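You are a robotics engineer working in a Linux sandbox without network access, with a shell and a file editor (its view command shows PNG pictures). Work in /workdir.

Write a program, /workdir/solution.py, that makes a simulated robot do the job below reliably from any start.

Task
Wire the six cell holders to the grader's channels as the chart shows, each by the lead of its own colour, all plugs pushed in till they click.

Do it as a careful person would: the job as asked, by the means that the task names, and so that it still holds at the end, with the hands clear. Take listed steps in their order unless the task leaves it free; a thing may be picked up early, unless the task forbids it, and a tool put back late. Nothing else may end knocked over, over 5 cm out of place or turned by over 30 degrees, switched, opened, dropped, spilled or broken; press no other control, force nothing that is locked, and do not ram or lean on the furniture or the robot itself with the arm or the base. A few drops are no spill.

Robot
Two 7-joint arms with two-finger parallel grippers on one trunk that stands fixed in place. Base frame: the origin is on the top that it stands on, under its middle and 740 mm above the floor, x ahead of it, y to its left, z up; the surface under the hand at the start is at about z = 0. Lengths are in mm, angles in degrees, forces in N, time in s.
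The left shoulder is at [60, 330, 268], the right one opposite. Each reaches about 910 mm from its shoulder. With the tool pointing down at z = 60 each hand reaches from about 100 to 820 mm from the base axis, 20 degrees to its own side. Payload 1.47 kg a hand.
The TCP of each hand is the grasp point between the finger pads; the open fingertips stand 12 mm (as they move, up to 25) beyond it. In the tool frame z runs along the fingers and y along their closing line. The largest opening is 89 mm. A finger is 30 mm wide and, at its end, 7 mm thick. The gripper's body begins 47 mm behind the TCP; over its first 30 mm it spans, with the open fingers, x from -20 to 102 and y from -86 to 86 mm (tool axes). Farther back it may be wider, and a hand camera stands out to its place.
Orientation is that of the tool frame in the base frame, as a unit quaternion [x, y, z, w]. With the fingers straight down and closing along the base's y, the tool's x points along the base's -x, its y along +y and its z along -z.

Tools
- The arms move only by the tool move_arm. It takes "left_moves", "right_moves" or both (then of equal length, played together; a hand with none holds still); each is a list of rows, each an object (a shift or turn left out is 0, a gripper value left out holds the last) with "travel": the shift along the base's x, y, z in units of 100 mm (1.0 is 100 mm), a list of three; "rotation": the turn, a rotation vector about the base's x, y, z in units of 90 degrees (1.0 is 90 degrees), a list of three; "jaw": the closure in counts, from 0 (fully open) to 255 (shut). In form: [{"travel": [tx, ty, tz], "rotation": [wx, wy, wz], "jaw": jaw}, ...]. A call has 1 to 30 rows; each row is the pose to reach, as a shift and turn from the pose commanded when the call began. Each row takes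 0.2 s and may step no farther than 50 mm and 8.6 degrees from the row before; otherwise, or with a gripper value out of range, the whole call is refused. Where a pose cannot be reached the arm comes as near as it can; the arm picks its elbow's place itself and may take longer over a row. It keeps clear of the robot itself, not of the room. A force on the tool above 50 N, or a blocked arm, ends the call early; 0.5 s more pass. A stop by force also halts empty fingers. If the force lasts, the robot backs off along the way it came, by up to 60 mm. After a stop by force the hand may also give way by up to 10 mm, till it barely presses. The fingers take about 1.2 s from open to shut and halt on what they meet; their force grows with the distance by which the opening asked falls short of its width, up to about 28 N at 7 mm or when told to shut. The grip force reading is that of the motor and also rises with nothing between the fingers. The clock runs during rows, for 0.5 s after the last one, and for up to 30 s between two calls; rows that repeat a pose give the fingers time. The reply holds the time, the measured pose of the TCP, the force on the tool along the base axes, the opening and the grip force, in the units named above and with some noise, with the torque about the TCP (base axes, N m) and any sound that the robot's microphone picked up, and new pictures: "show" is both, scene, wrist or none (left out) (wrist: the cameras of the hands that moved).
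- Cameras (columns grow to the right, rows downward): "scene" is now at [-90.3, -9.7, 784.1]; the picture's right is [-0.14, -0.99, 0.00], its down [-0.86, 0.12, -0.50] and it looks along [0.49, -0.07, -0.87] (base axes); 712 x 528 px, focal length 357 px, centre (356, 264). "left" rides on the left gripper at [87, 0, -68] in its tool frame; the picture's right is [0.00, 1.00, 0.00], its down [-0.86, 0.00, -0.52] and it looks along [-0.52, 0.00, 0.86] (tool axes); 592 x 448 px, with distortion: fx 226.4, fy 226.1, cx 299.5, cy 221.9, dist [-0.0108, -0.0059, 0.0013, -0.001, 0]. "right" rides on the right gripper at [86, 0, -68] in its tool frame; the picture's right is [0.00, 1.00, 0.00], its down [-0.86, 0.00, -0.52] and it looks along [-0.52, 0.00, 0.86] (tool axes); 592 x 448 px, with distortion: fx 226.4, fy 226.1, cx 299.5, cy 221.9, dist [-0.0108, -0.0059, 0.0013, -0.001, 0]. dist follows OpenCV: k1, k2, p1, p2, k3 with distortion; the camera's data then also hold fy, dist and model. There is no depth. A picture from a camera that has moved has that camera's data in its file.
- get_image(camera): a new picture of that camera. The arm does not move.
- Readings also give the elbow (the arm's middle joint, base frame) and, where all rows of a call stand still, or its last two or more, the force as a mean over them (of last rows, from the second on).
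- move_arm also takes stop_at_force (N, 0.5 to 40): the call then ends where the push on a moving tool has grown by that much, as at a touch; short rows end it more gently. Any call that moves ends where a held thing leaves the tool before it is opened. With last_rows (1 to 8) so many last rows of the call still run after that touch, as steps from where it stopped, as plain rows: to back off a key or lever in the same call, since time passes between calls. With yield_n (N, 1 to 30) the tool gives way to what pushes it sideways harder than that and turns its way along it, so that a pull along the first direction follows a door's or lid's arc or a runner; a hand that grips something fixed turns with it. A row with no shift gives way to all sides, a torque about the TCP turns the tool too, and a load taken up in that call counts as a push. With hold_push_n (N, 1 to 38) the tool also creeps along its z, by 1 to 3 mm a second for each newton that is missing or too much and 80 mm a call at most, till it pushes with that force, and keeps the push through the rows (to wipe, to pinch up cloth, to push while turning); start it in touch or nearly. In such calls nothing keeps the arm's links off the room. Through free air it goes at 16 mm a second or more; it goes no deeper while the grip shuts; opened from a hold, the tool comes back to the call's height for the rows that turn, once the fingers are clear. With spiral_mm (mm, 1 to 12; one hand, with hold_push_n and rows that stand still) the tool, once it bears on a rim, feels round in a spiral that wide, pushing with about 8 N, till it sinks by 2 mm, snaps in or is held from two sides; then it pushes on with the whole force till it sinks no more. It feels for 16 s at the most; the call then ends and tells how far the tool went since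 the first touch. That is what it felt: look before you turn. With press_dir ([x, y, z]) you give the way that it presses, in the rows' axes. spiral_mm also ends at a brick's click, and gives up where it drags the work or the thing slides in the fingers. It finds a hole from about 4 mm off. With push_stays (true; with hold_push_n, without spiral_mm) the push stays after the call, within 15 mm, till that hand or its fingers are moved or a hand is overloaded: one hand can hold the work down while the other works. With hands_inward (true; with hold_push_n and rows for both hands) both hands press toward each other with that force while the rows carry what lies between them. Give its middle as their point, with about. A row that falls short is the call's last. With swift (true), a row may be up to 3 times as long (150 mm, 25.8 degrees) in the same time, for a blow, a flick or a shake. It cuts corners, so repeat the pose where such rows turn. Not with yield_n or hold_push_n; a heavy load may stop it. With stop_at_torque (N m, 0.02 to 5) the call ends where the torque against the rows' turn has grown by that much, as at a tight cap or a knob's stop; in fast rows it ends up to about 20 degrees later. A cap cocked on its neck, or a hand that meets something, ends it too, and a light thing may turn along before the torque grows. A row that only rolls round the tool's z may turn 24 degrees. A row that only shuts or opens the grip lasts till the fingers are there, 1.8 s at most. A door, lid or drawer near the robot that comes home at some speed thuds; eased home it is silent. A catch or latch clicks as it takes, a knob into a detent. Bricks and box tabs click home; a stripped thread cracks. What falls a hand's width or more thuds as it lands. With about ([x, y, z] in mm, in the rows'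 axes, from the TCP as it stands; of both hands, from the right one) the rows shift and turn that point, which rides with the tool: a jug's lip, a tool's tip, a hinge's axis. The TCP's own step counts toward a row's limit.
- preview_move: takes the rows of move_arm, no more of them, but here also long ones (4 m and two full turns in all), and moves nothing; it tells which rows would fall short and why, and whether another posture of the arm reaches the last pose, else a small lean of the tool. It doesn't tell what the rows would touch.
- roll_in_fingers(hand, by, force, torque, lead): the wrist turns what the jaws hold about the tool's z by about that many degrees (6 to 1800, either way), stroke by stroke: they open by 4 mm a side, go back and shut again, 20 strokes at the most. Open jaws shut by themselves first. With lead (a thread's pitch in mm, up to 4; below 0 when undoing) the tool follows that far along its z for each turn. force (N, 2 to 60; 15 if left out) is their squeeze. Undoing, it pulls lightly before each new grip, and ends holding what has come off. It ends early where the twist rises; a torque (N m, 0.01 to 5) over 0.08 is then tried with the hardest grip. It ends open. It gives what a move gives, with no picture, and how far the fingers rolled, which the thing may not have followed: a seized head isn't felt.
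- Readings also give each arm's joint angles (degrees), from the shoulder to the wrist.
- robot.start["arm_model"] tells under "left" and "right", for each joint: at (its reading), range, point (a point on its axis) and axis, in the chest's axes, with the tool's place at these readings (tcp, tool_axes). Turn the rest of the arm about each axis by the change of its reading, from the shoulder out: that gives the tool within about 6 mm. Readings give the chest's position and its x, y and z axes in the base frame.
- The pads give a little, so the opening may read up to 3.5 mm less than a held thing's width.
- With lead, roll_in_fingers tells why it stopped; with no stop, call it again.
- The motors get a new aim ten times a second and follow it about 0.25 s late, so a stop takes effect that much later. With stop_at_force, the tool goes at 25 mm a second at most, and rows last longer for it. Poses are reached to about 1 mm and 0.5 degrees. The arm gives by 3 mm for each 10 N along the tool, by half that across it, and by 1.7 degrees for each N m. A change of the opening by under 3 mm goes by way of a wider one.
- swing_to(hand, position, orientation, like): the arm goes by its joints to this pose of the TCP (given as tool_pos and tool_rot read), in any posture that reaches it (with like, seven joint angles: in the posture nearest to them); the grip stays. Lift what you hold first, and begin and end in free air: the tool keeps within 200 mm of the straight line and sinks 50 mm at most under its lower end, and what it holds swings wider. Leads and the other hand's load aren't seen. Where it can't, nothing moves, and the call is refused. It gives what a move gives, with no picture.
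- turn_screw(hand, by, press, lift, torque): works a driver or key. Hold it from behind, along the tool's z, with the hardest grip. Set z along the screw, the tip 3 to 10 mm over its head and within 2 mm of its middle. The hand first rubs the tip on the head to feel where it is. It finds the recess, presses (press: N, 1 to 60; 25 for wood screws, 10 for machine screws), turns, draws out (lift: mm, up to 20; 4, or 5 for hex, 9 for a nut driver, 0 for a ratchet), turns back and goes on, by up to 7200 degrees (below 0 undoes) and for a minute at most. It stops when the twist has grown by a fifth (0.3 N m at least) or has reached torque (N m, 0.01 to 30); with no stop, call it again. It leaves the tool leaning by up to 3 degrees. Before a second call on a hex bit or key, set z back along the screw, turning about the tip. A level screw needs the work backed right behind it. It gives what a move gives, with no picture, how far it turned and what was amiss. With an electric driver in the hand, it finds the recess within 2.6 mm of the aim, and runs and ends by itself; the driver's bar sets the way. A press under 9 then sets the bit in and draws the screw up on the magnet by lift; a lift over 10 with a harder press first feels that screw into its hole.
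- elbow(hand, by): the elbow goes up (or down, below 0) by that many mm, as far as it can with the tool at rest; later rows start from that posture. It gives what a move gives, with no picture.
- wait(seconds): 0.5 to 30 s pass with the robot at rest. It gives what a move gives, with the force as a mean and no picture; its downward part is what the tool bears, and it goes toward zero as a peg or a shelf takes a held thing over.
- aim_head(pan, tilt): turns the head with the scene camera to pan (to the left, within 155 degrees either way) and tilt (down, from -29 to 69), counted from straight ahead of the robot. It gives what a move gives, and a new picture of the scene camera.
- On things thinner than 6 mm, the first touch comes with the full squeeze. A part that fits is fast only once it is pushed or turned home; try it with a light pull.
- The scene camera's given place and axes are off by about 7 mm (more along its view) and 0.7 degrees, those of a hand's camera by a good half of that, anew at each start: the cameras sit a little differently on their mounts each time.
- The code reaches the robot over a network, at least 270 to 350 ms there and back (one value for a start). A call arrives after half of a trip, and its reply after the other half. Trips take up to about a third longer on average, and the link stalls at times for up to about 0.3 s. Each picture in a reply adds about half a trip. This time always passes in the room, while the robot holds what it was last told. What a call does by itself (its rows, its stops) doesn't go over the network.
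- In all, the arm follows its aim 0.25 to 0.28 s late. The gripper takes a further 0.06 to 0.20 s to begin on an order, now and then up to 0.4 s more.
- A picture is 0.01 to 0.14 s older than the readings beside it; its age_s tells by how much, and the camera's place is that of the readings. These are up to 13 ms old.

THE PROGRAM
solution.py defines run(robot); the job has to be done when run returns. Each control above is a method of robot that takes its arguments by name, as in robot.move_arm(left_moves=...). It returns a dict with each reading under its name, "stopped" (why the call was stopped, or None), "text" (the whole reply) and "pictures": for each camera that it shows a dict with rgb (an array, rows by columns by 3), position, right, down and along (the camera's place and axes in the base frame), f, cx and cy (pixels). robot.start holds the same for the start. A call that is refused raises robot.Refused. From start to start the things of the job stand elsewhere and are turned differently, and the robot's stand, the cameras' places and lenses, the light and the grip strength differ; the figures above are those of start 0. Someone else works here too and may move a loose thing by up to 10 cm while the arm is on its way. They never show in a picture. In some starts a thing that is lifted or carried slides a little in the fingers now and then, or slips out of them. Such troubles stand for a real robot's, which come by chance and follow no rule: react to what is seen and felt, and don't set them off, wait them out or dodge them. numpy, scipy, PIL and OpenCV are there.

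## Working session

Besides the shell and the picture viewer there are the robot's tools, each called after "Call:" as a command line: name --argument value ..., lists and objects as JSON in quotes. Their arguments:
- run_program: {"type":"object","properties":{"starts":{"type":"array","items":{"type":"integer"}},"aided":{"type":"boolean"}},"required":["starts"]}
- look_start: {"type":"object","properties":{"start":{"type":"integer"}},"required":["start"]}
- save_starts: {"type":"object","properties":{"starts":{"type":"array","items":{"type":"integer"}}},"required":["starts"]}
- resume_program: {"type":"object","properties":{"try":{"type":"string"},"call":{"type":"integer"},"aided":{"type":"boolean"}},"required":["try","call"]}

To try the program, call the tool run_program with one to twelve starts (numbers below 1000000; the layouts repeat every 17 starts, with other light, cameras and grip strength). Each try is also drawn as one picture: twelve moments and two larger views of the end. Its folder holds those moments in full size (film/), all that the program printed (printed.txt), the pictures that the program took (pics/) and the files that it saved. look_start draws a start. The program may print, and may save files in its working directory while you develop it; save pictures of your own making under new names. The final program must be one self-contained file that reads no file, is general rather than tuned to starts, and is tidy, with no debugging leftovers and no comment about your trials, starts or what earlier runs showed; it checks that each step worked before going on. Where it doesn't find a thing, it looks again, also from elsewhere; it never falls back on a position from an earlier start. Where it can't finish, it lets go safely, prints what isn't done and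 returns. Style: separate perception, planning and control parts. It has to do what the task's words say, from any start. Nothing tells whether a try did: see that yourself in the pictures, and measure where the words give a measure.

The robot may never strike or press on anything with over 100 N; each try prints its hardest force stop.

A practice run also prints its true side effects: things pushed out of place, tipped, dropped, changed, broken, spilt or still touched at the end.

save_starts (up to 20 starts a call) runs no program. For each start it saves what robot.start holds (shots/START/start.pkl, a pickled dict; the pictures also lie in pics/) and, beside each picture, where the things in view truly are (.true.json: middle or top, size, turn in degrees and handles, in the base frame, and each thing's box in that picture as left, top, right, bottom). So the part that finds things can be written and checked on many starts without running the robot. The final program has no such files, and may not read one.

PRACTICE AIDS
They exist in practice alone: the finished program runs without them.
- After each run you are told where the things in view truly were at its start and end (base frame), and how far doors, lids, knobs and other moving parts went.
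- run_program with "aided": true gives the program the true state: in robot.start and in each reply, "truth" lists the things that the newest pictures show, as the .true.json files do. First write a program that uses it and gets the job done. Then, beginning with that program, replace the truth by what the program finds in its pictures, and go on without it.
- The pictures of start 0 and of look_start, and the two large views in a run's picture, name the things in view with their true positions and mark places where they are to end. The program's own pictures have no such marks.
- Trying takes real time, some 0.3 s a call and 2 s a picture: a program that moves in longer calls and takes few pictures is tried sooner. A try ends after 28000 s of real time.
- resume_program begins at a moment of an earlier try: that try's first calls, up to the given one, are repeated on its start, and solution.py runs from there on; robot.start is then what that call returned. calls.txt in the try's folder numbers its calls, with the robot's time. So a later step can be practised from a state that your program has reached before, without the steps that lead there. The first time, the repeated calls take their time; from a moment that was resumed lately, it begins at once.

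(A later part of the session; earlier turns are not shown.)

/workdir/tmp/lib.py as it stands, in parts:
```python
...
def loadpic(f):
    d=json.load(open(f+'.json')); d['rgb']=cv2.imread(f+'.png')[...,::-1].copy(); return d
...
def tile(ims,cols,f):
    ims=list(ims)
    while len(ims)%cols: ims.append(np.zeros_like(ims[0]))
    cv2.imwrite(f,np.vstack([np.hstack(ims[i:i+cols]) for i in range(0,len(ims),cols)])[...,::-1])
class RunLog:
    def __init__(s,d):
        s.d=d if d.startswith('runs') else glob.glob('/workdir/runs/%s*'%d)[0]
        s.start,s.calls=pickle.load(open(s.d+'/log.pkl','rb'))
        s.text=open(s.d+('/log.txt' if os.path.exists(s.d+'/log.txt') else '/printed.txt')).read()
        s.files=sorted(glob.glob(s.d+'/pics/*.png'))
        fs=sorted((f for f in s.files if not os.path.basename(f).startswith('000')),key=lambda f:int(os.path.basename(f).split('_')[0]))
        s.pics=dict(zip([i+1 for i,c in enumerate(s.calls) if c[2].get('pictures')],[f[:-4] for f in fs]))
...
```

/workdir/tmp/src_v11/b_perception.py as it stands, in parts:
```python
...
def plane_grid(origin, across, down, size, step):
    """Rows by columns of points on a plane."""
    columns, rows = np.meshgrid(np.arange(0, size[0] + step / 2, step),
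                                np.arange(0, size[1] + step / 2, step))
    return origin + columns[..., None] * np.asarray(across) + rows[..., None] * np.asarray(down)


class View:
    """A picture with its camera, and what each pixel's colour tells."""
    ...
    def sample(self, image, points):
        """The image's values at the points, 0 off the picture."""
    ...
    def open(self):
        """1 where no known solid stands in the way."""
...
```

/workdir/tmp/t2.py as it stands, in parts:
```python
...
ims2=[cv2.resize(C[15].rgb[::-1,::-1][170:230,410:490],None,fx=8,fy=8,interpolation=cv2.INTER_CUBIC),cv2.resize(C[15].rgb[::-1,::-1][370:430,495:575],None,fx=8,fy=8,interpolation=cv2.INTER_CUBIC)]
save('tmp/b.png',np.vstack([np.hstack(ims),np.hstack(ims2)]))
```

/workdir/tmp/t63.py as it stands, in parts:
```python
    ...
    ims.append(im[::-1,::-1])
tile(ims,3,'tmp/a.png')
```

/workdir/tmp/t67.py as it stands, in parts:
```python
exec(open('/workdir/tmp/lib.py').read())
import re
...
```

Call:
run_program --starts '[100,101,102,103,104,105,106,107,108,109,110,111]' --aided false

```text
start 100: the program ran to its end; ended at 1193 s after 373 calls; force stops 0; side effects: none; picture: runs/027_start100/film.png
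truly, at the start (base frame, mm): red lead middle [387.0, 97.0, 3.0]; red plug middle [362.0, -50.0, 7.0], turned 170.0 degrees; red plug middle [402.0, -52.0, 7.0], turned 134.0 degrees; white lead middle [282.0, -186.0, 3.0]; white plug middle [248.0, -38.0, 7.0], turned 102.0 degrees; white plug middle [288.0, -44.0, 7.0], turned 72.0 degrees; blue lead middle [186.0, 226.0, 3.0]; blue plug middle [183.0, 76.0, 7.0], turned 98.0 degrees; blue plug middle [222.0, 81.0, 7.0], turned 64.0 degrees; yellow lead middle [397.0, -344.0, 3.0]; yellow plug middle [371.0, -206.0, 7.0], turned 138.0 degrees; yellow plug middle [408.0, -192.0, 7.0], turned 84.0 degrees; green lead middle [373.0, 165.0, 3.0]; green plug middle [337.0, 20.0, 7.0], turned 96.0 degrees; green plug middle [377.0, 16.0, 7.0], turned 53.0 degrees; purple lead middle [235.0, -301.0, 3.0]
truly, at the end (base frame, mm): red lead middle [350.0, 146.0, 19.0]; red plug middle [430.0, 10.0, 37.0], turned -17.0 degrees; red plug middle [431.0, 263.0, 37.0], turned 70.0 degrees; white lead middle [327.0, 122.0, 30.0]; white plug middle [430.0, 53.0, 36.0], turned 21.0 degrees; white plug middle [430.0, 194.0, 36.0], turned -168.0 degrees; blue lead middle [335.0, 63.0, 36.0]; blue plug middle [431.0, 125.0, 37.0], turned 36.0 degrees; blue plug middle [430.0, -76.0, 36.0], turned 29.0 degrees; yellow lead middle [294.0, -112.0, 19.0]; yellow plug middle [430.0, -34.0, 37.0], turned -154.0 degrees; yellow plug middle [431.0, -235.0, 37.0], turned 90.0 degrees; green lead middle [356.0, -149.0, 23.0]; green plug middle [430.0, -120.0, 35.0], turned 166.0 degrees; green plug middle [431.0, -304.0, 36.0], turned -91.0 degrees; purple lead middle [318.0, -279.0, 17.0]
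All six leads are plugged in as the chart shows.

start 101: the program ran to its end; ended at 1312 s after 415 calls; force stops 0; side effects: none; picture: runs/027_start101/film.png
truly, at the start (base frame, mm): red lead middle [368.0, 226.0, 4.0]; red plug middle [377.0, 74.0, 7.0], turned -83.0 degrees; red plug middle [416.0, 88.0, 7.0], turned -62.0 degrees; white lead middle [309.0, -236.0, 3.0]; white plug middle [281.0, -89.0, 7.0], turned 115.0 degrees; white plug middle [321.0, -87.0, 7.0], turned 61.0 degrees; blue lead middle [280.0, 87.0, 3.0]; blue plug middle [197.0, -38.0, 7.0], turned 58.0 degrees; blue plug middle [233.0, -55.0, 7.0], turned -153.0 degrees; yellow lead middle [385.0, -248.0, 3.0]; yellow plug middle [371.0, -99.0, 7.0], turned 87.0 degrees; yellow plug middle [411.0, -101.0, 7.0], turned 43.0 degrees; green lead middle [352.0, 151.0, 4.0]; green plug middle [297.0, 13.0, 7.0], turned -26.0 degrees; green plug middle [333.0, 2.0, 7.0], turned 18.0 degrees; purple lead middle [225.0, -311.0, 3.0]
truly, at the end (base frame, mm): red lead middle [301.0, 155.0, 19.0]; red plug middle [431.0, 10.0, 36.0], turned 133.0 degrees; red plug middle [431.0, 263.0, 36.0], turned -105.0 degrees; white lead middle [288.0, 133.0, 16.0]; white plug middle [431.0, 194.0, 36.0], turned -68.0 degrees; white plug middle [431.0, 53.0, 36.0], turned 83.0 degrees; blue lead middle [357.0, 60.0, 24.0]; blue plug middle [431.0, 125.0, 36.0], turned 147.0 degrees; blue plug middle [430.0, -76.0, 37.0], turned 178.0 degrees; yellow lead middle [323.0, -159.0, 19.0]; yellow plug middle [431.0, -34.0, 36.0], turned 139.0 degrees; yellow plug middle [430.0, -235.0, 37.0], turned 135.0 degrees; green lead middle [304.0, -198.0, 25.0]; green plug middle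 [431.0, -120.0, 36.0], turned 39.0 degrees; green plug middle [430.0, -304.0, 37.0], turned -6.0 degrees; purple lead middle [343.0, -296.0, 15.0]
All six leads are plugged in as the chart shows.

start 102: the program ran to its end; ended at 1168 s after 377 calls; force stops 0; side effects: none; picture: runs/027_start102/film.png
truly, at the start (base frame, mm): red lead middle [374.0, 93.0, 3.0]; red plug middle [319.0, -47.0, 7.0], turned 90.0 degrees; red plug middle [358.0, -56.0, 7.0], turned 74.0 degrees; white lead middle [294.0, -369.0, 3.0]; white plug middle [302.0, -219.0, 7.0], turned 101.0 degrees; white plug middle [342.0, -227.0, 7.0], turned 47.0 degrees; blue lead middle [249.0, 168.0, 3.0]; blue plug middle [171.0, 39.0, 7.0], turned 90.0 degrees; blue plug middle [208.0, 24.0, 7.0], turned 94.0 degrees; yellow lead middle [387.0, -288.0, 3.0]; yellow plug middle [376.0, -139.0, 7.0], turned 86.0 degrees; yellow plug middle [416.0, -141.0, 7.0], turned 41.0 degrees; green lead middle [235.0, 170.0, 4.0]; green plug middle [273.0, 28.0, 7.0], turned -65.0 degrees; green plug middle [311.0, 40.0, 7.0], turned 54.0 degrees; purple lead middle [261.0, -199.0, 3.0]
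truly, at the end (base frame, mm): red lead middle [361.0, 146.0, 20.0]; red plug middle [431.0, 9.0, 36.0], turned 54.0 degrees; red plug middle [430.0, 263.0, 37.0], turned 23.0 degrees; white lead middle [312.0, 147.0, 16.0]; white plug middle [430.0, 53.0, 36.0], turned -162.0 degrees; white plug middle [430.0, 194.0, 36.0], turned -118.0 degrees; blue lead middle [329.0, 51.0, 33.0]; blue plug middle [431.0, -76.0, 36.0], turned 109.0 degrees; blue plug middle [430.0, 125.0, 37.0], turned 89.0 degrees; yellow lead middle [297.0, -159.0, 15.0]; yellow plug middle [431.0, -34.0, 36.0], turned 31.0 degrees; yellow plug middle [430.0, -235.0, 36.0], turned 91.0 degrees; green lead middle [309.0, -212.0, 16.0]; green plug middle [431.0, -120.0, 36.0], turned 74.0 degrees; green plug middle [431.0, -304.0, 36.0], turned 89.0 degrees; purple lead middle [347.0, -276.0, 39.0]
All six leads are plugged in as the chart shows.

start 103: the program ran to its end; ended at 1023 s after 309 calls; force stops 0; side effects: none; picture: runs/027_start103/film.png
truly, at the start (base frame, mm): red lead middle [355.0, 51.0, 3.0]; red plug middle [332.0, -97.0, 7.0], turned 103.0 degrees; red plug middle [372.0, -97.0, 7.0], turned -133.0 degrees; white lead middle [281.0, -336.0, 3.0]; white plug middle [287.0, -185.0, 7.0], turned 0.0 degrees; white plug middle [324.0, -195.0, 7.0], turned -21.0 degrees; blue lead middle [260.0, 49.0, 3.0]; blue plug middle [180.0, -77.0, 7.0], turned -179.0 degrees; blue plug middle [216.0, -96.0, 7.0], turned 51.0 degrees; yellow lead middle [349.0, -365.0, 3.0]; yellow plug middle [364.0, -216.0, 7.0], turned 76.0 degrees; yellow plug middle [403.0, -225.0, 7.0], turned 31.0 degrees; green lead middle [269.0, 142.0, 4.0]; green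 plug middle [300.0, 4.0, 7.0], turned -71.0 degrees; green plug middle [345.0, 5.0, 7.0], turned -58.0 degrees; purple lead middle [240.0, -419.0, 3.0]
truly, at the end (base frame, mm): red lead middle [344.0, 99.0, 23.0]; red plug middle [430.0, -40.0, 36.0], turned -7.0 degrees; red plug middle [431.0, 213.0, 36.0], turned -34.0 degrees; white lead middle [298.0, 58.0, 15.0]; white plug middle [431.0, 2.0, 36.0], turned 117.0 degrees; white plug middle [430.0, 144.0, 37.0], turned 149.0 degrees; blue lead middle [343.0, 11.0, 19.0]; blue plug middle [430.0, 75.0, 37.0], turned 16.0 degrees; blue plug middle [430.0, -126.0, 37.0], turned 17.0 degrees; yellow lead middle [342.0, -247.0, 16.0]; yellow plug middle [431.0, -84.0, 36.0], turned -147.0 degrees; yellow plug middle [431.0, -285.0, 36.0], turned 115.0 degrees; green lead middle [301.0, -264.0, 14.0]; green plug middle [430.0, -170.0, 36.0], turned -129.0 degrees; green plug middle [430.0, -354.0, 36.0], turned -53.0 degrees; purple lead middle [307.0, -316.0, 17.0]
All six leads are plugged in as the chart shows.

start 104: the program ran to its end; ended at 1264 s after 392 calls; force stops 0; side effects: none; picture: runs/027_start104/film.png
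truly, at the start (base frame, mm): red lead middle [396.0, 172.0, 3.0]; red plug middle [373.0, 31.0, 7.0], turned -72.0 degrees; red plug middle [411.0, 20.0, 7.0], turned 96.0 degrees; white lead middle [382.0, -203.0, 3.0]; white plug middle [301.0, -83.0, 7.0], turned 123.0 degrees; white plug middle [333.0, -60.0, 7.0], turned 127.0 degrees; blue lead middle [310.0, 130.0, 3.0]; blue plug middle [213.0, 15.0, 7.0], turned 63.0 degrees; blue plug middle [247.0, -6.0, 7.0], turned -7.0 degrees; yellow lead middle [409.0, -296.0, 4.0]; yellow plug middle [363.0, -161.0, 7.0], turned 111.0 degrees; yellow plug middle [400.0, -145.0, 7.0], turned 128.0 degrees; green lead middle [289.0, 231.0, 3.0]; green plug middle [279.0, 83.0, 7.0], turned -78.0 degrees; green plug middle [324.0, 85.0, 7.0], turned -57.0 degrees; purple lead middle [301.0, -290.0, 3.0]
truly, at the end (base frame, mm): red lead middle [348.0, 155.0, 17.0]; red plug middle [431.0, 263.0, 36.0], turned 94.0 degrees; red plug middle [430.0, 10.0, 37.0], turned 24.0 degrees; white lead middle [289.0, 103.0, 14.0]; white plug middle [430.0, 194.0, 37.0], turned 168.0 degrees; white plug middle [430.0, 52.0, 36.0], turned 158.0 degrees; blue lead middle [291.0, 18.0, 16.0]; blue plug middle [430.0, -77.0, 37.0], turned 17.0 degrees; blue plug middle [430.0, 125.0, 37.0], turned 2.0 degrees; yellow lead middle [342.0, -198.0, 23.0]; yellow plug middle [430.0, -34.0, 36.0], turned 97.0 degrees; yellow plug middle [430.0, -235.0, 35.0], turned -91.0 degrees; green lead middle [316.0, -207.0, 25.0]; green plug middle [430.0, -120.0, 36.0], turned 32.0 degrees; green plug middle [431.0, -304.0, 36.0], turned -92.0 degrees; purple lead middle [358.0, -297.0, 15.0]
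All six leads are plugged in as the chart shows.

start 105: the program ran to its end; ended at 1043 s after 327 calls; force stops 0; side effects: none; picture: runs/027_start105/film.png
truly, at the start (base frame, mm): red lead middle [404.0, 106.0, 3.0]; red plug middle [370.0, -25.0, 7.0], turned 40.0 degrees; red plug middle [404.0, -46.0, 7.0], turned 77.0 degrees; white lead middle [307.0, -230.0, 3.0]; white plug middle [282.0, -83.0, 7.0], turned 114.0 degrees; white plug middle [322.0, -81.0, 7.0], turned 60.0 degrees; blue lead middle [110.0, 77.0, 3.0]; blue plug middle [180.0, -55.0, 7.0], turned 127.0 degrees; blue plug middle [213.0, -32.0, 7.0], turned 94.0 degrees; yellow lead middle [393.0, -288.0, 3.0]; yellow plug middle [362.0, -141.0, 7.0], turned 94.0 degrees; yellow plug middle [402.0, -138.0, 7.0], turned 49.0 degrees; green lead middle [258.0, 158.0, 3.0]; green plug middle [271.0, 9.0, 7.0], turned 116.0 degrees; green plug middle [310.0, 18.0, 7.0], turned 73.0 degrees; purple lead middle [200.0, -283.0, 3.0]
truly, at the end (base frame, mm): red lead middle [366.0, 138.0, 21.0]; red plug middle [430.0, 11.0, 36.0], turned -31.0 degrees; red plug middle [431.0, 263.0, 36.0], turned 75.0 degrees; white lead middle [308.0, 147.0, 17.0]; white plug middle [430.0, 53.0, 36.0], turned 110.0 degrees; white plug middle [430.0, 194.0, 37.0], turned 176.0 degrees; blue lead middle [293.0, 20.0, 16.0]; blue plug middle [430.0, -76.0, 37.0], turned -43.0 degrees; blue plug middle [430.0, 125.0, 37.0], turned -7.0 degrees; yellow lead middle [292.0, -139.0, 13.0]; yellow plug middle [430.0, -34.0, 36.0], turned 131.0 degrees; yellow plug middle [430.0, -235.0, 36.0], turned 104.0 degrees; green lead middle [290.0, -214.0, 15.0]; green plug middle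 [431.0, -304.0, 36.0], turned -4.0 degrees; green plug middle [431.0, -120.0, 36.0], turned -173.0 degrees; purple lead middle [311.0, -306.0, 24.0]
All six leads are plugged in as the chart shows.

start 106: the program ran to its end; ended at 1733 s after 529 calls; force stops 0; side effects: none; picture: runs/027_start106/film.png
truly, at the start (base frame, mm): red lead middle [323.0, -13.0, 3.0]; red plug middle [260.0, -149.0, 7.0], turned 66.0 degrees; red plug middle [299.0, -155.0, 7.0], turned 89.0 degrees; white lead middle [267.0, -410.0, 8.0]; white plug middle [245.0, -254.0, 7.0], turned -6.0 degrees; white plug middle [288.0, -270.0, 7.0], turned -79.0 degrees; blue lead middle [174.0, 17.0, 3.0]; blue plug middle [121.0, -123.0, 7.0], turned 72.0 degrees; blue plug middle [160.0, -133.0, 7.0], turned 162.0 degrees; yellow lead middle [311.0, -402.0, 12.0]; yellow plug middle [328.0, -256.0, 7.0], turned 173.0 degrees; yellow plug middle [368.0, -263.0, 7.0], turned 167.0 degrees; green lead middle [181.0, 64.0, 5.0]; green plug middle [259.0, -60.0, 7.0], turned -51.0 degrees; green plug middle [293.0, -39.0, 7.0], turned 130.0 degrees; purple lead middle [251.0, -331.0, 5.0]
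truly, at the end (base frame, mm): red lead middle [327.0, 89.0, 24.0]; red plug middle [380.0, 163.0, 37.0], turned 25.0 degrees; red plug middle [381.0, -91.0, 36.0], turned -108.0 degrees; white lead middle [295.0, -62.0, 14.0]; white plug middle [381.0, 94.0, 36.0], turned -32.0 degrees; white plug middle [381.0, -48.0, 36.0], turned 43.0 degrees; blue lead middle [244.0, -63.0, 15.0]; blue plug middle [380.0, -176.0, 36.0], turned -23.0 degrees; blue plug middle [380.0, 25.0, 36.0], turned 33.0 degrees; yellow lead middle [274.0, -228.0, 13.0]; yellow plug middle [381.0, -134.0, 36.0], turned 27.0 degrees; yellow plug middle [380.0, -335.0, 36.0], turned 162.0 degrees; green lead middle [290.0, -258.0, 19.0]; green plug middle [380.0, -220.0, 36.0], turned 158.0 degrees; green plug middle [381.0, -404.0, 36.0], turned -62.0 degrees; purple lead middle [254.0, -363.0, 27.0]
All six leads are plugged in as the chart shows.

start 107: the program ran to its end; ended at 3823 s after 1165 calls; force stops 0; side effects: none; picture: runs/027_start107/film.png
truly, at the start (base frame, mm): red lead middle [373.0, 94.0, 6.0]; red plug middle [375.0, -42.0, 7.0], turned -140.0 degrees; red plug middle [414.0, -48.0, 7.0], turned 58.0 degrees; white lead middle [250.0, -196.0, 4.0]; white plug middle [224.0, -50.0, 7.0], turned 74.0 degrees; white plug middle [264.0, -49.0, 7.0], turned 101.0 degrees; blue lead middle [284.0, 166.0, 3.0]; blue plug middle [195.0, 45.0, 7.0], turned -14.0 degrees; blue plug middle [230.0, 26.0, 7.0], turned -62.0 degrees; yellow lead middle [343.0, -340.0, 3.0]; yellow plug middle [351.0, -190.0, 7.0], turned 78.0 degrees; yellow plug middle [391.0, -198.0, 7.0], turned 34.0 degrees; green lead middle [348.0, 215.0, 3.0]; green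 plug middle [304.0, 73.0, 7.0], turned -132.0 degrees; green plug middle [343.0, 66.0, 7.0], turned 60.0 degrees; purple lead middle [203.0, -339.0, 3.0]
truly, at the end (base frame, mm): red lead middle [383.0, 151.0, 24.0]; red plug middle [431.0, 10.0, 36.0], turned 96.0 degrees; red plug middle [431.0, 262.0, 36.0], turned 93.0 degrees; white lead middle [315.0, 164.0, 16.0]; white plug middle [431.0, 194.0, 35.0], turned -20.0 degrees; white plug middle [431.0, 53.0, 36.0], turned 9.0 degrees; blue lead middle [381.0, -70.0, 29.0]; blue plug middle [431.0, -77.0, 36.0], turned 154.0 degrees; blue plug middle [431.0, 124.0, 36.0], turned 93.0 degrees; yellow lead middle [360.0, -191.0, 29.0]; yellow plug middle [430.0, -235.0, 35.0], turned 8.0 degrees; yellow plug middle [431.0, -34.0, 36.0], turned 3.0 degrees; green lead middle [388.0, -238.0, 40.0]; green plug middle [431.0, -120.0, 36.0], turned -177.0 degrees; green plug middle [431.0, -303.0, 36.0], turned -96.0 degrees; purple lead middle [308.0, -271.0, 15.0]
All six leads are plugged in as the chart shows.

start 108: the program ran to its end; ended at 894 s after 290 calls; force stops 0; side effects: none; picture: runs/027_start108/film.png
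truly, at the start (base frame, mm): red lead middle [370.0, 75.0, 4.0]; red plug middle [310.0, -61.0, 7.0], turned 31.0 degrees; red plug middle [349.0, -56.0, 7.0], turned 87.0 degrees; white lead middle [294.0, -299.0, 4.0]; white plug middle [280.0, -150.0, 7.0], turned 55.0 degrees; white plug middle [320.0, -151.0, 7.0], turned -117.0 degrees; blue lead middle [276.0, 152.0, 4.0]; blue plug middle [199.0, 23.0, 7.0], turned -79.0 degrees; blue plug middle [235.0, 9.0, 7.0], turned 72.0 degrees; yellow lead middle [381.0, -281.0, 3.0]; yellow plug middle [362.0, -132.0, 7.0], turned 89.0 degrees; yellow plug middle [402.0, -133.0, 7.0], turned 44.0 degrees; green lead middle [255.0, 169.0, 4.0]; green plug middle [307.0, 30.0, 7.0], turned -60.0 degrees; green plug middle [343.0, 47.0, 7.0], turned 173.0 degrees; purple lead middle [259.0, -281.0, 4.0]
truly, at the end (base frame, mm): red lead middle [376.0, 148.0, 20.0]; red plug middle [431.0, 9.0, 36.0], turned 44.0 degrees; red plug middle [431.0, 263.0, 37.0], turned 29.0 degrees; white lead middle [324.0, 112.0, 15.0]; white plug middle [430.0, 54.0, 36.0], turned 116.0 degrees; white plug middle [430.0, 194.0, 36.0], turned -130.0 degrees; blue lead middle [382.0, -5.0, 26.0]; blue plug middle [430.0, -76.0, 37.0], turned 25.0 degrees; blue plug middle [431.0, 125.0, 37.0], turned 33.0 degrees; yellow lead middle [359.0, -208.0, 35.0]; yellow plug middle [431.0, -34.0, 36.0], turned 81.0 degrees; yellow plug middle [431.0, -235.0, 36.0], turned -90.0 degrees; green lead middle [337.0, -141.0, 18.0]; green plug middle [430.0, -304.0, 36.0], turned -31.0 degrees; green plug middle [430.0, -119.0, 36.0], turned 90.0 degrees; purple lead middle [335.0, -280.0, 22.0]
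All six leads are plugged in as the chart shows.

start 109: the program ran to its end; ended at 1357 s after 417 calls; force stops 0; side effects: none; picture: runs/027_start109/film.png
truly, at the start (base frame, mm): red lead middle [279.0, 9.0, 3.0]; red plug middle [246.0, -134.0, 7.0], turned 79.0 degrees; red plug middle [286.0, -139.0, 7.0], turned 52.0 degrees; white lead middle [309.0, -394.0, 4.0]; white plug middle [239.0, -261.0, 7.0], turned 21.0 degrees; white plug middle [274.0, -250.0, 7.0], turned 2.0 degrees; blue lead middle [127.0, 30.0, 3.0]; blue plug middle [162.0, -116.0, 7.0], turned 112.0 degrees; blue plug middle [200.0, -102.0, 7.0], turned 79.0 degrees; yellow lead middle [329.0, -357.0, 4.0]; yellow plug middle [317.0, -215.0, 7.0], turned -72.0 degrees; yellow plug middle [358.0, -205.0, 7.0], turned 111.0 degrees; green lead middle [299.0, 109.0, 3.0]; green plug middle [299.0, -41.0, 7.0], turned 117.0 degrees; green plug middle [338.0, -36.0, 7.0], turned 68.0 degrees; purple lead middle [192.0, -354.0, 3.0]
truly, at the end (base frame, mm): red lead middle [279.0, 32.0, 27.0]; red plug middle [380.0, 162.0, 37.0], turned 60.0 degrees; red plug middle [380.0, -91.0, 36.0], turned -80.0 degrees; white lead middle [293.0, -67.0, 23.0]; white plug middle [381.0, 93.0, 36.0], turned -104.0 degrees; white plug middle [381.0, -48.0, 37.0], turned -152.0 degrees; blue lead middle [243.0, -64.0, 13.0]; blue plug middle [380.0, -176.0, 36.0], turned 74.0 degrees; blue plug middle [380.0, 25.0, 35.0], turned 145.0 degrees; yellow lead middle [278.0, -197.0, 16.0]; yellow plug middle [380.0, -133.0, 36.0], turned -117.0 degrees; yellow plug middle [380.0, -334.0, 36.0], turned 104.0 degrees; green lead middle [268.0, -304.0, 16.0]; green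 plug middle [380.0, -220.0, 36.0], turned 140.0 degrees; green plug middle [380.0, -404.0, 36.0], turned -58.0 degrees; purple lead middle [269.0, -360.0, 23.0]
All six leads are plugged in as the chart shows.

start 110: the program ran to its end; ended at 1571 s after 493 calls; force stops 0; side effects: none; picture: runs/027_start110/film.png
truly, at the start (base frame, mm): red lead middle [401.0, 100.0, 3.0]; red plug middle [352.0, -37.0, 7.0], turned 68.0 degrees; red plug middle [389.0, -50.0, 7.0], turned 68.0 degrees; white lead middle [302.0, -301.0, 3.0]; white plug middle [284.0, -152.0, 7.0], turned 164.0 degrees; white plug middle [324.0, -154.0, 7.0], turned -71.0 degrees; blue lead middle [299.0, 105.0, 3.0]; blue plug middle [254.0, -38.0, 7.0], turned 73.0 degrees; blue plug middle [293.0, -44.0, 7.0], turned 88.0 degrees; yellow lead middle [348.0, -267.0, 4.0]; yellow plug middle [355.0, -120.0, 7.0], turned 146.0 degrees; yellow plug middle [394.0, -123.0, 7.0], turned 151.0 degrees; green lead middle [357.0, 276.0, 3.0]; green plug middle [301.0, 145.0, 7.0], turned -96.0 degrees; green plug middle [350.0, 118.0, 7.0], turned -52.0 degrees; purple lead middle [263.0, -346.0, 4.0]
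truly, at the end (base frame, mm): red lead middle [351.0, 159.0, 13.0]; red plug middle [431.0, 263.0, 36.0], turned -141.0 degrees; red plug middle [430.0, 10.0, 37.0], turned 44.0 degrees; white lead middle [329.0, 55.0, 17.0]; white plug middle [430.0, 193.0, 36.0], turned -91.0 degrees; white plug middle [430.0, 52.0, 36.0], turned 46.0 degrees; blue lead middle [364.0, 67.0, 23.0]; blue plug middle [430.0, -77.0, 37.0], turned 90.0 degrees; blue plug middle [430.0, 125.0, 37.0], turned -90.0 degrees; yellow lead middle [303.0, -133.0, 21.0]; yellow plug middle [430.0, -34.0, 36.0], turned -64.0 degrees; yellow plug middle [431.0, -235.0, 36.0], turned 90.0 degrees; green lead middle [340.0, -143.0, 20.0]; green plug middle [430.0, -120.0, 36.0], turned 130.0 degrees; green plug middle [429.0, -303.0, 36.0], turned -96.0 degrees; purple lead middle [354.0, -312.0, 17.0]
All six leads are plugged in as the chart shows.

start 111: the program ran to its end; ended at 1189 s after 371 calls; force stops 0; side effects: none; picture: runs/027_start111/film.png
truly, at the start (base frame, mm): red lead middle [390.0, 146.0, 3.0]; red plug middle [363.0, 4.0, 7.0], turned 90.0 degrees; red plug middle [402.0, -5.0, 7.0], turned 85.0 degrees; white lead middle [340.0, -179.0, 3.0]; white plug middle [245.0, -64.0, 7.0], turned 149.0 degrees; white plug middle [279.0, -43.0, 7.0], turned 77.0 degrees; blue lead middle [271.0, 146.0, 3.0]; blue plug middle [173.0, 32.0, 7.0], turned 122.0 degrees; blue plug middle [207.0, 10.0, 7.0], turned 133.0 degrees; yellow lead middle [401.0, -236.0, 4.0]; yellow plug middle [372.0, -98.0, 7.0], turned 109.0 degrees; yellow plug middle [410.0, -84.0, 7.0], turned 84.0 degrees; green lead middle [295.0, 240.0, 4.0]; green plug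 middle [287.0, 89.0, 7.0], turned -85.0 degrees; green plug middle [329.0, 95.0, 7.0], turned 122.0 degrees; purple lead middle [266.0, -349.0, 3.0]
truly, at the end (base frame, mm): red lead middle [356.0, 168.0, 25.0]; red plug middle [431.0, 263.0, 37.0], turned 23.0 degrees; red plug middle [430.0, 9.0, 37.0], turned 70.0 degrees; white lead middle [302.0, 111.0, 16.0]; white plug middle [430.0, 194.0, 37.0], turned -145.0 degrees; white plug middle [430.0, 52.0, 37.0], turned 90.0 degrees; blue lead middle [345.0, 56.0, 23.0]; blue plug middle [430.0, -76.0, 36.0], turned 39.0 degrees; blue plug middle [430.0, 125.0, 38.0], turned 37.0 degrees; yellow lead middle [347.0, -154.0, 22.0]; yellow plug middle [430.0, -34.0, 37.0], turned -170.0 degrees; yellow plug middle [430.0, -235.0, 37.0], turned 102.0 degrees; green lead middle [306.0, -186.0, 18.0]; green plug middle [430.0, -304.0, 36.0], turned 150.0 degrees; green plug middle [430.0, -121.0, 36.0], turned -79.0 degrees; purple lead middle [325.0, -284.0, 17.0]
All six leads are plugged in as the chart shows.
```

```bash
cd /workdir; ls runs/027_start107 runs/027_start107/film; head -5 runs/027_start107/calls.txt | cut -c1-300; sed -n '30,40p' runs/027_start107/calls.txt | cut -c1-300; ls runs/027_start107/pics | tail -8; for d in runs/027*; do echo $d snaps $(grep -c snap $d/calls.txt) pops $(grep -c pop $d/calls.txt) thuds $(grep -c thud $d/calls.txt) pushes $(grep -c hold_push $d/calls.txt); done
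```

```text
runs/027_start107:
calls.txt
film
film.png
pics
printed.txt
solution.py

runs/027_start107/film:
00_0s.png
01_42s.png
02_160s.png
03_270s.png
04_591s.png
05_961s.png
06_1342s.png
07_1654s.png
08_2264s.png
09_2791s.png
10_3614s.png
11_3823s.png
1 2.5 s move_arm
2 5.2 s move_arm
3 6.7 s aim_head
4 11.9 s move_arm
5 15.7 s move_arm
30 98.0 s move_arm
31 107.1 s move_arm
32 108.1 s move_arm
33 112.0 s move_arm
34 114.7 s move_arm
35 116.0 s move_arm
36 120.0 s move_arm
37 121.5 s move_arm
38 122.7 s move_arm
39 126.3 s move_arm
40 128.2 s move_arm
979_right.json
979_right.png
980_right.json
980_right.png
981_right.json
981_right.png
998_right.json
998_right.png
runs/027_start100 snaps 0 pops 0 thuds 0 pushes 0
runs/027_start101 snaps 0 pops 0 thuds 0 pushes 0
runs/027_start102 snaps 0 pops 0 thuds 0 pushes 0
runs/027_start103 snaps 0 pops 0 thuds 0 pushes 0
runs/027_start104 snaps 0 pops 0 thuds 0 pushes 0
runs/027_start105 snaps 0 pops 0 thuds 0 pushes 0
runs/027_start106 snaps 0 pops 0 thuds 0 pushes 0
runs/027_start107 snaps 0 pops 0 thuds 0 pushes 0
runs/027_start108 snaps 0 pops 0 thuds 0 pushes 0
runs/027_start109 snaps 0 pops 0 thuds 0 pushes 0
runs/027_start110 snaps 0 pops 0 thuds 0 pushes 0
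runs/027_start111 snaps 0 pops 0 thuds 0 pushes 0
```

View /workdir/runs/027_start107/film.png

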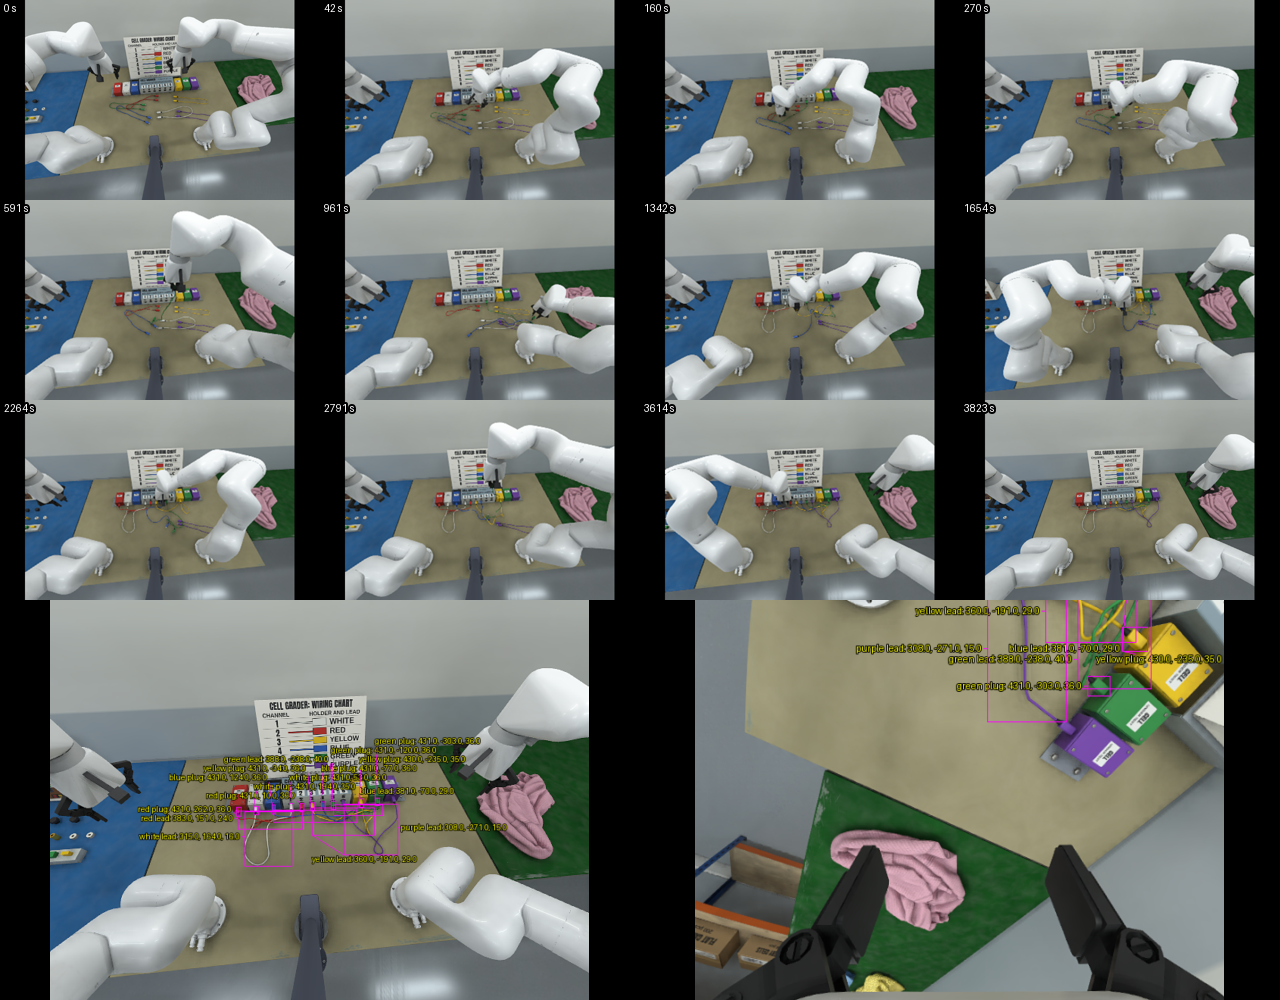

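```bash
cd /workdir; cat > tmp/t70.py <<'E'
exec(open('/workdir/tmp/lib.py').read())
ims=[]
for d in sorted(glob.glob('runs/%s_*'%sys.argv[1]),key=lambda d:int(d.split('start')[1])):
    fs=sorted(glob.glob(d+'/pics/*.png'),key=lambda f:int(os.path.basename(f).split('_')[0]))
    row=[]
    for f in fs[-3:]:
        v=View(loadpic(f[:-4])); c=v.frame.origin
        span=(330 if f!=fs[-2] else 200)
        g=plane_grid([c[0]+50,c[1]+span/2,42.5],[0,-1,0],[-1,0,0],(span,75),0.55)
        row.append(v.sample(v.rgb,g))
    im=np.hstack(row).copy(); cv2.putText(im,d[9:]+' '+os.path.basename(fs[-1])[:-4],(4,im.shape[0]-6),0,0.5,(0,0,0),2); ims.append(im)
tile(ims[:6],1,'tmp/a.png'); tile(ims[6:],1,'tmp/b.png')
E
python tmp/t70.py 027
```

```text
(no output)
```

View /workdir/tmp/a.png

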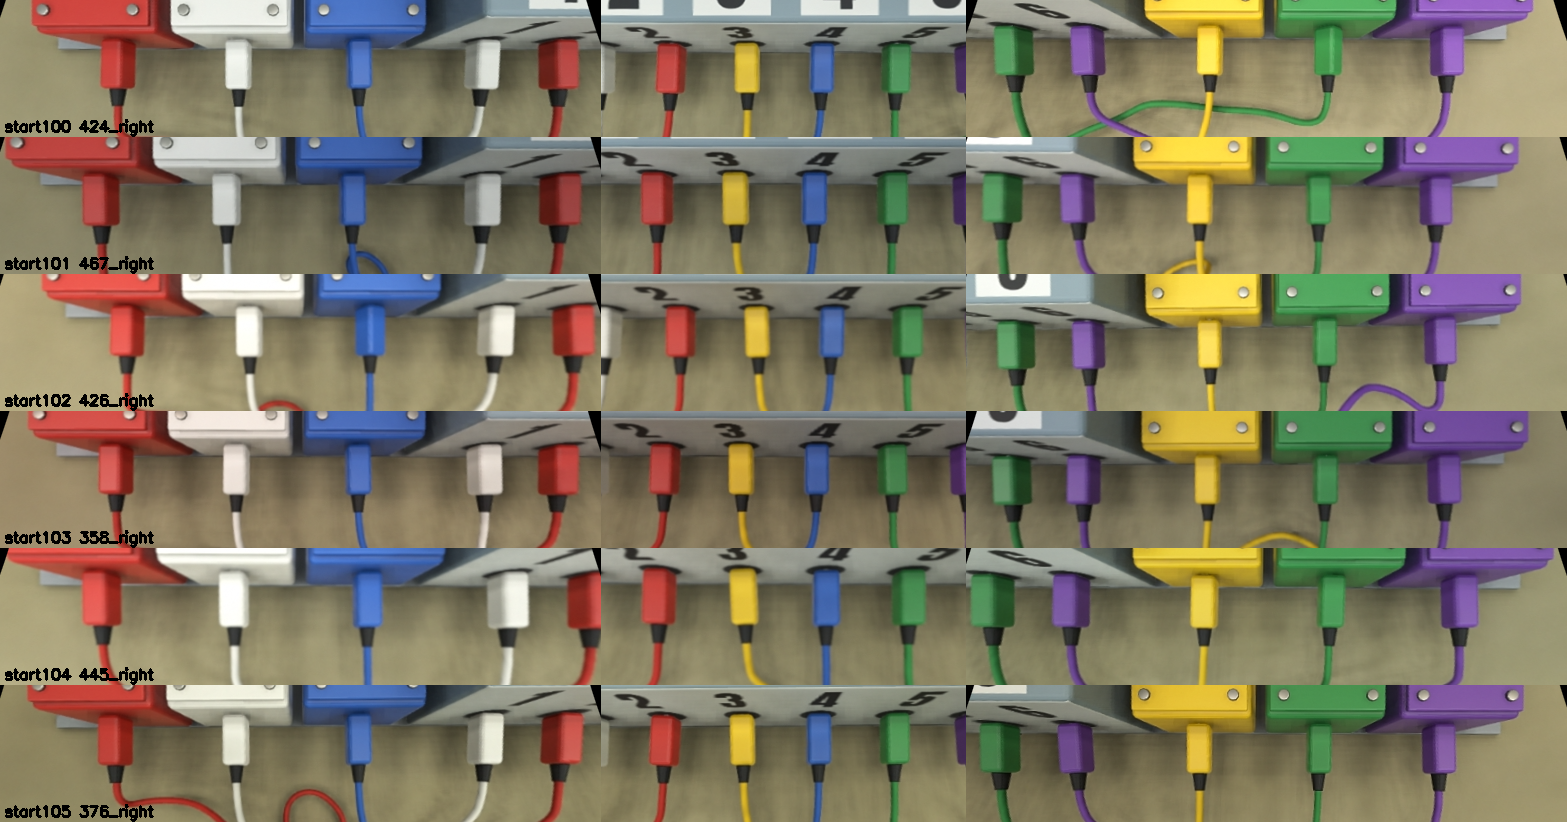

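View /workdir/tmp/b.png

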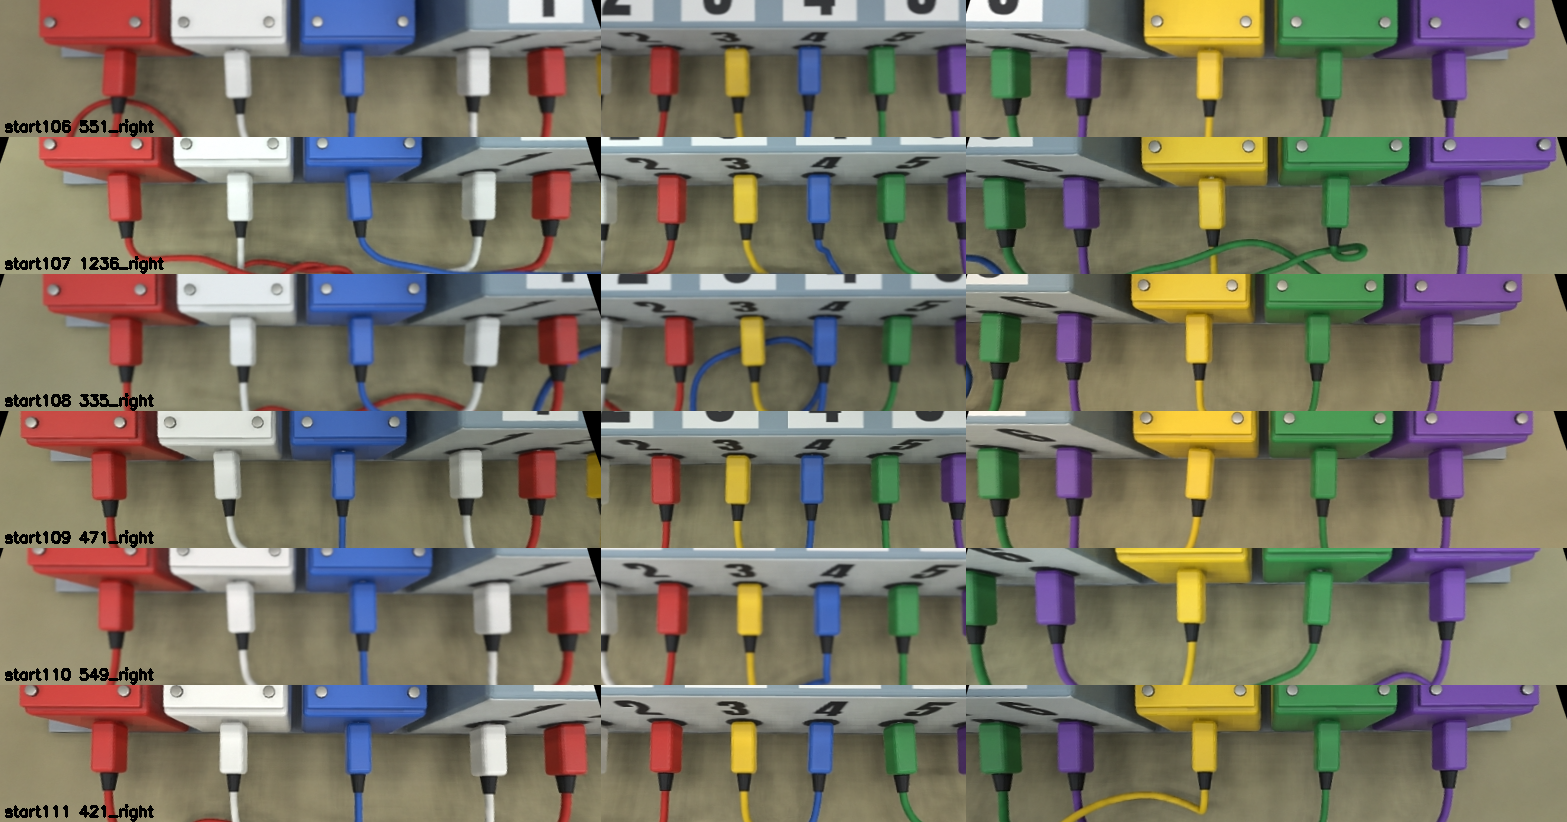

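```bash
cd /workdir; cat > tmp/t71.py <<'E'
exec(open('/workdir/tmp/lib.py').read())
d=sys.argv[1]; ims=[]; st=2.6
fs=sorted(glob.glob(d+'/pics/*.png'),key=lambda f:int(os.path.basename(f).split('_')[0]))
for f in fs:
    p=loadpic(f[:-4])
    if 'scene' in f or p['position'][2]<280 or f.split('/')[-1].startswith('000'): continue
    v=View(p); g=plane_grid([470,330,4],[0,-1,0],[-1,0,0],(780,360),st)
    im=v.sample(v.rgb,g).copy(); cv2.putText(im,os.path.basename(f)[:-4],(4,im.shape[0]-6),0,0.45,(0,0,0),2); ims.append(im)
print(len(ims))
tile(ims[:35],5,'tmp/a.png'); tile(ims[35:70] or ims[:1],5,'tmp/b.png')
E
python tmp/t71.py runs/027_start107; awk '{print $4}' runs/027_start107/calls.txt | sort | uniq -c
```

```text
64
      1 aim_head
   1156 move_arm
      8 swing_to
```

View /workdir/tmp/a.png

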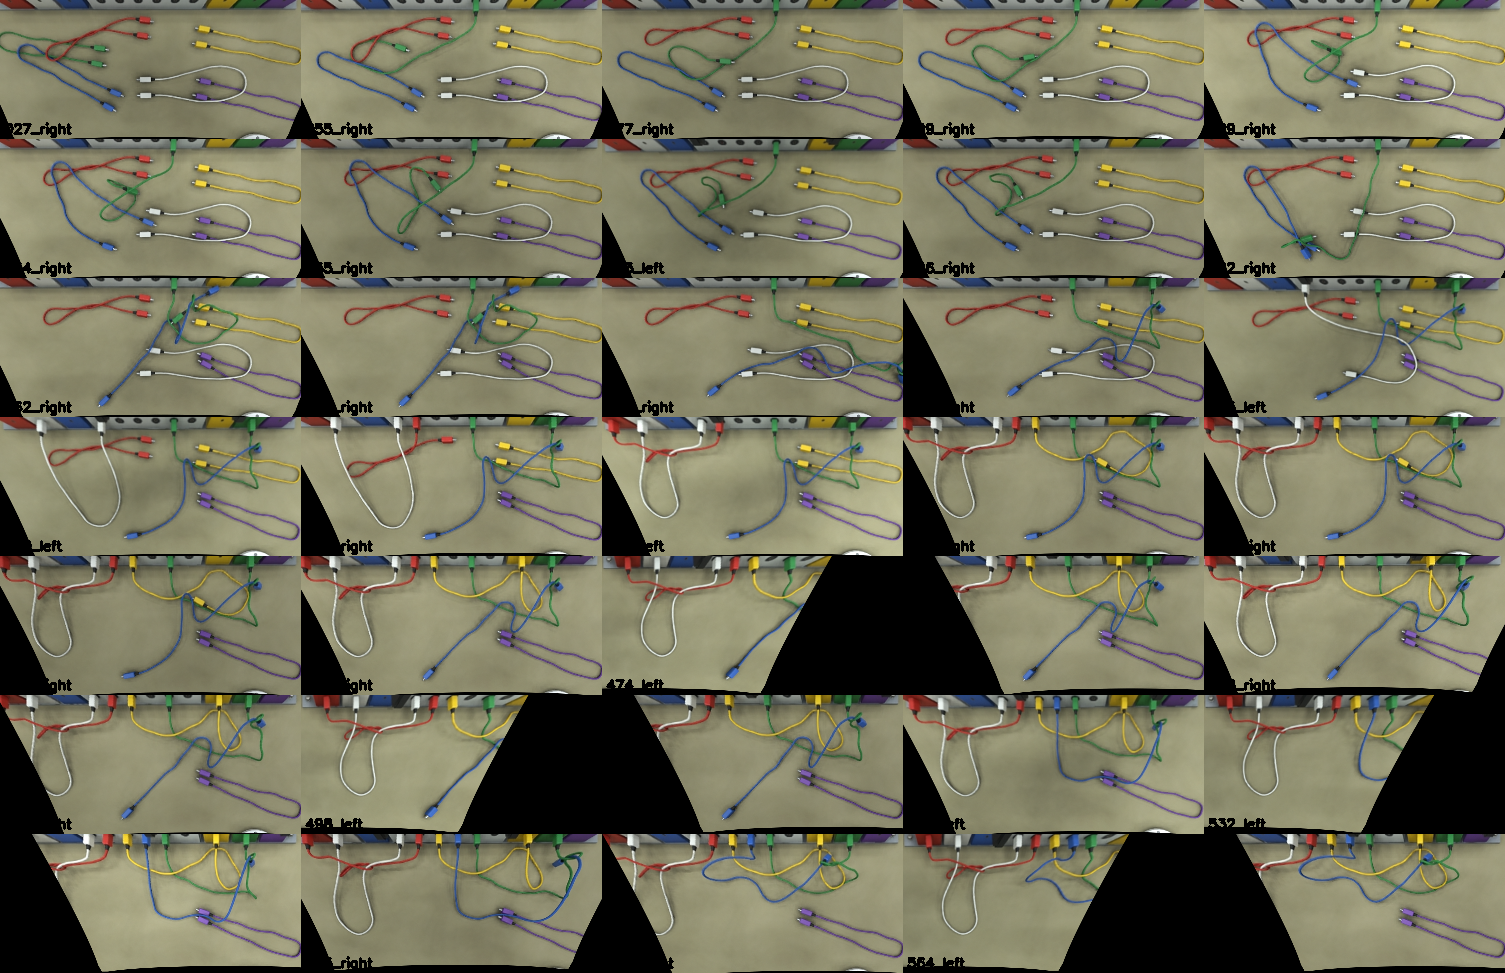

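View /workdir/tmp/b.png

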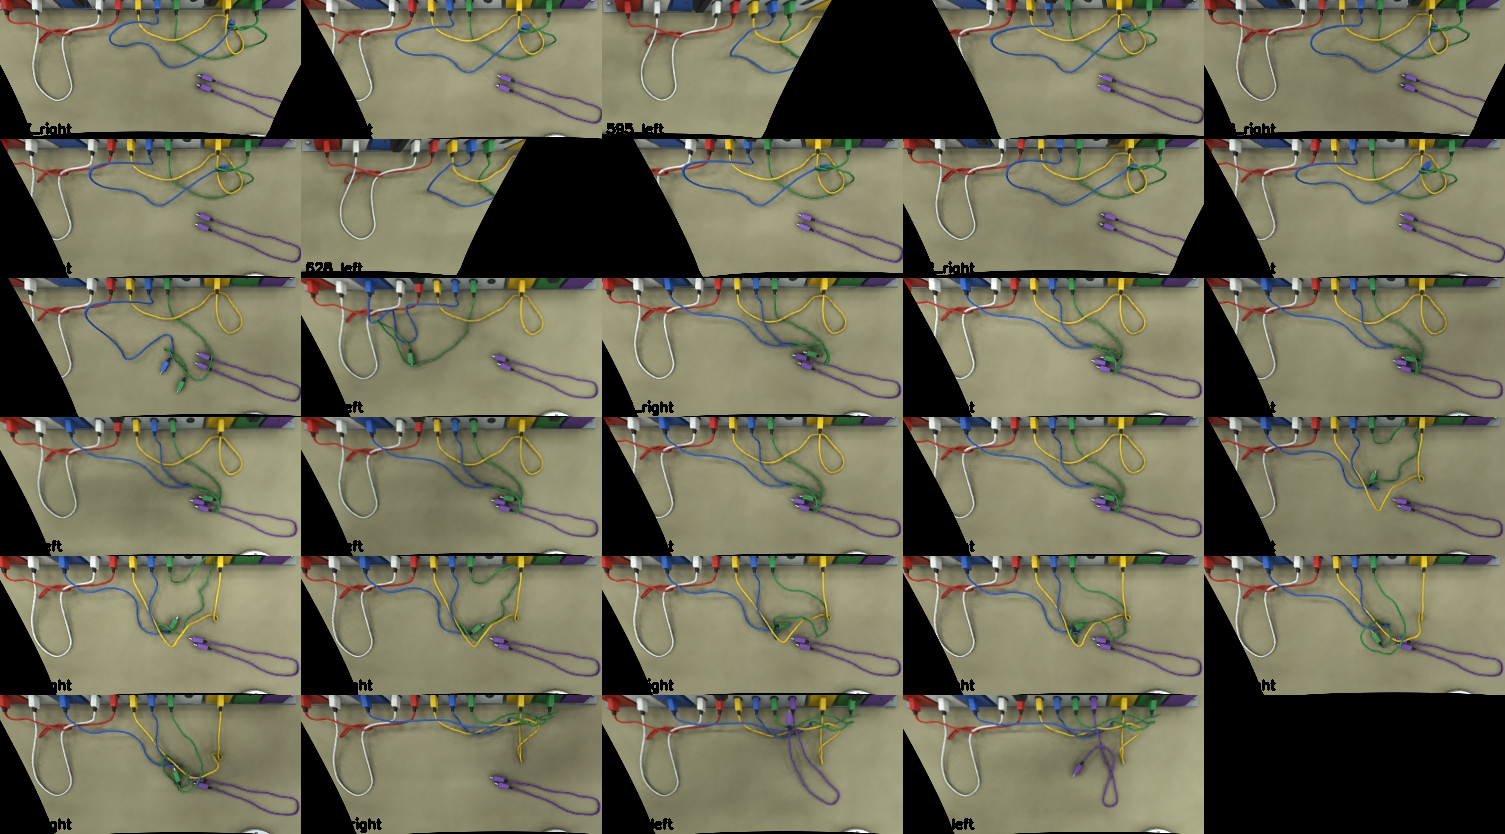

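```bash
cd /workdir; for d in runs/027*; do cmp solution.py $d/solution.py || echo differs $d; done; cat runs/027*/printed.txt | sort | uniq -c; grep -n -i -E "truth|pickle|\blog\(|dev_|imwrite|aided" solution.py; wc -l solution.py
```

```text
     12 All six leads are plugged in as the chart shows.
2101 solution.py
```

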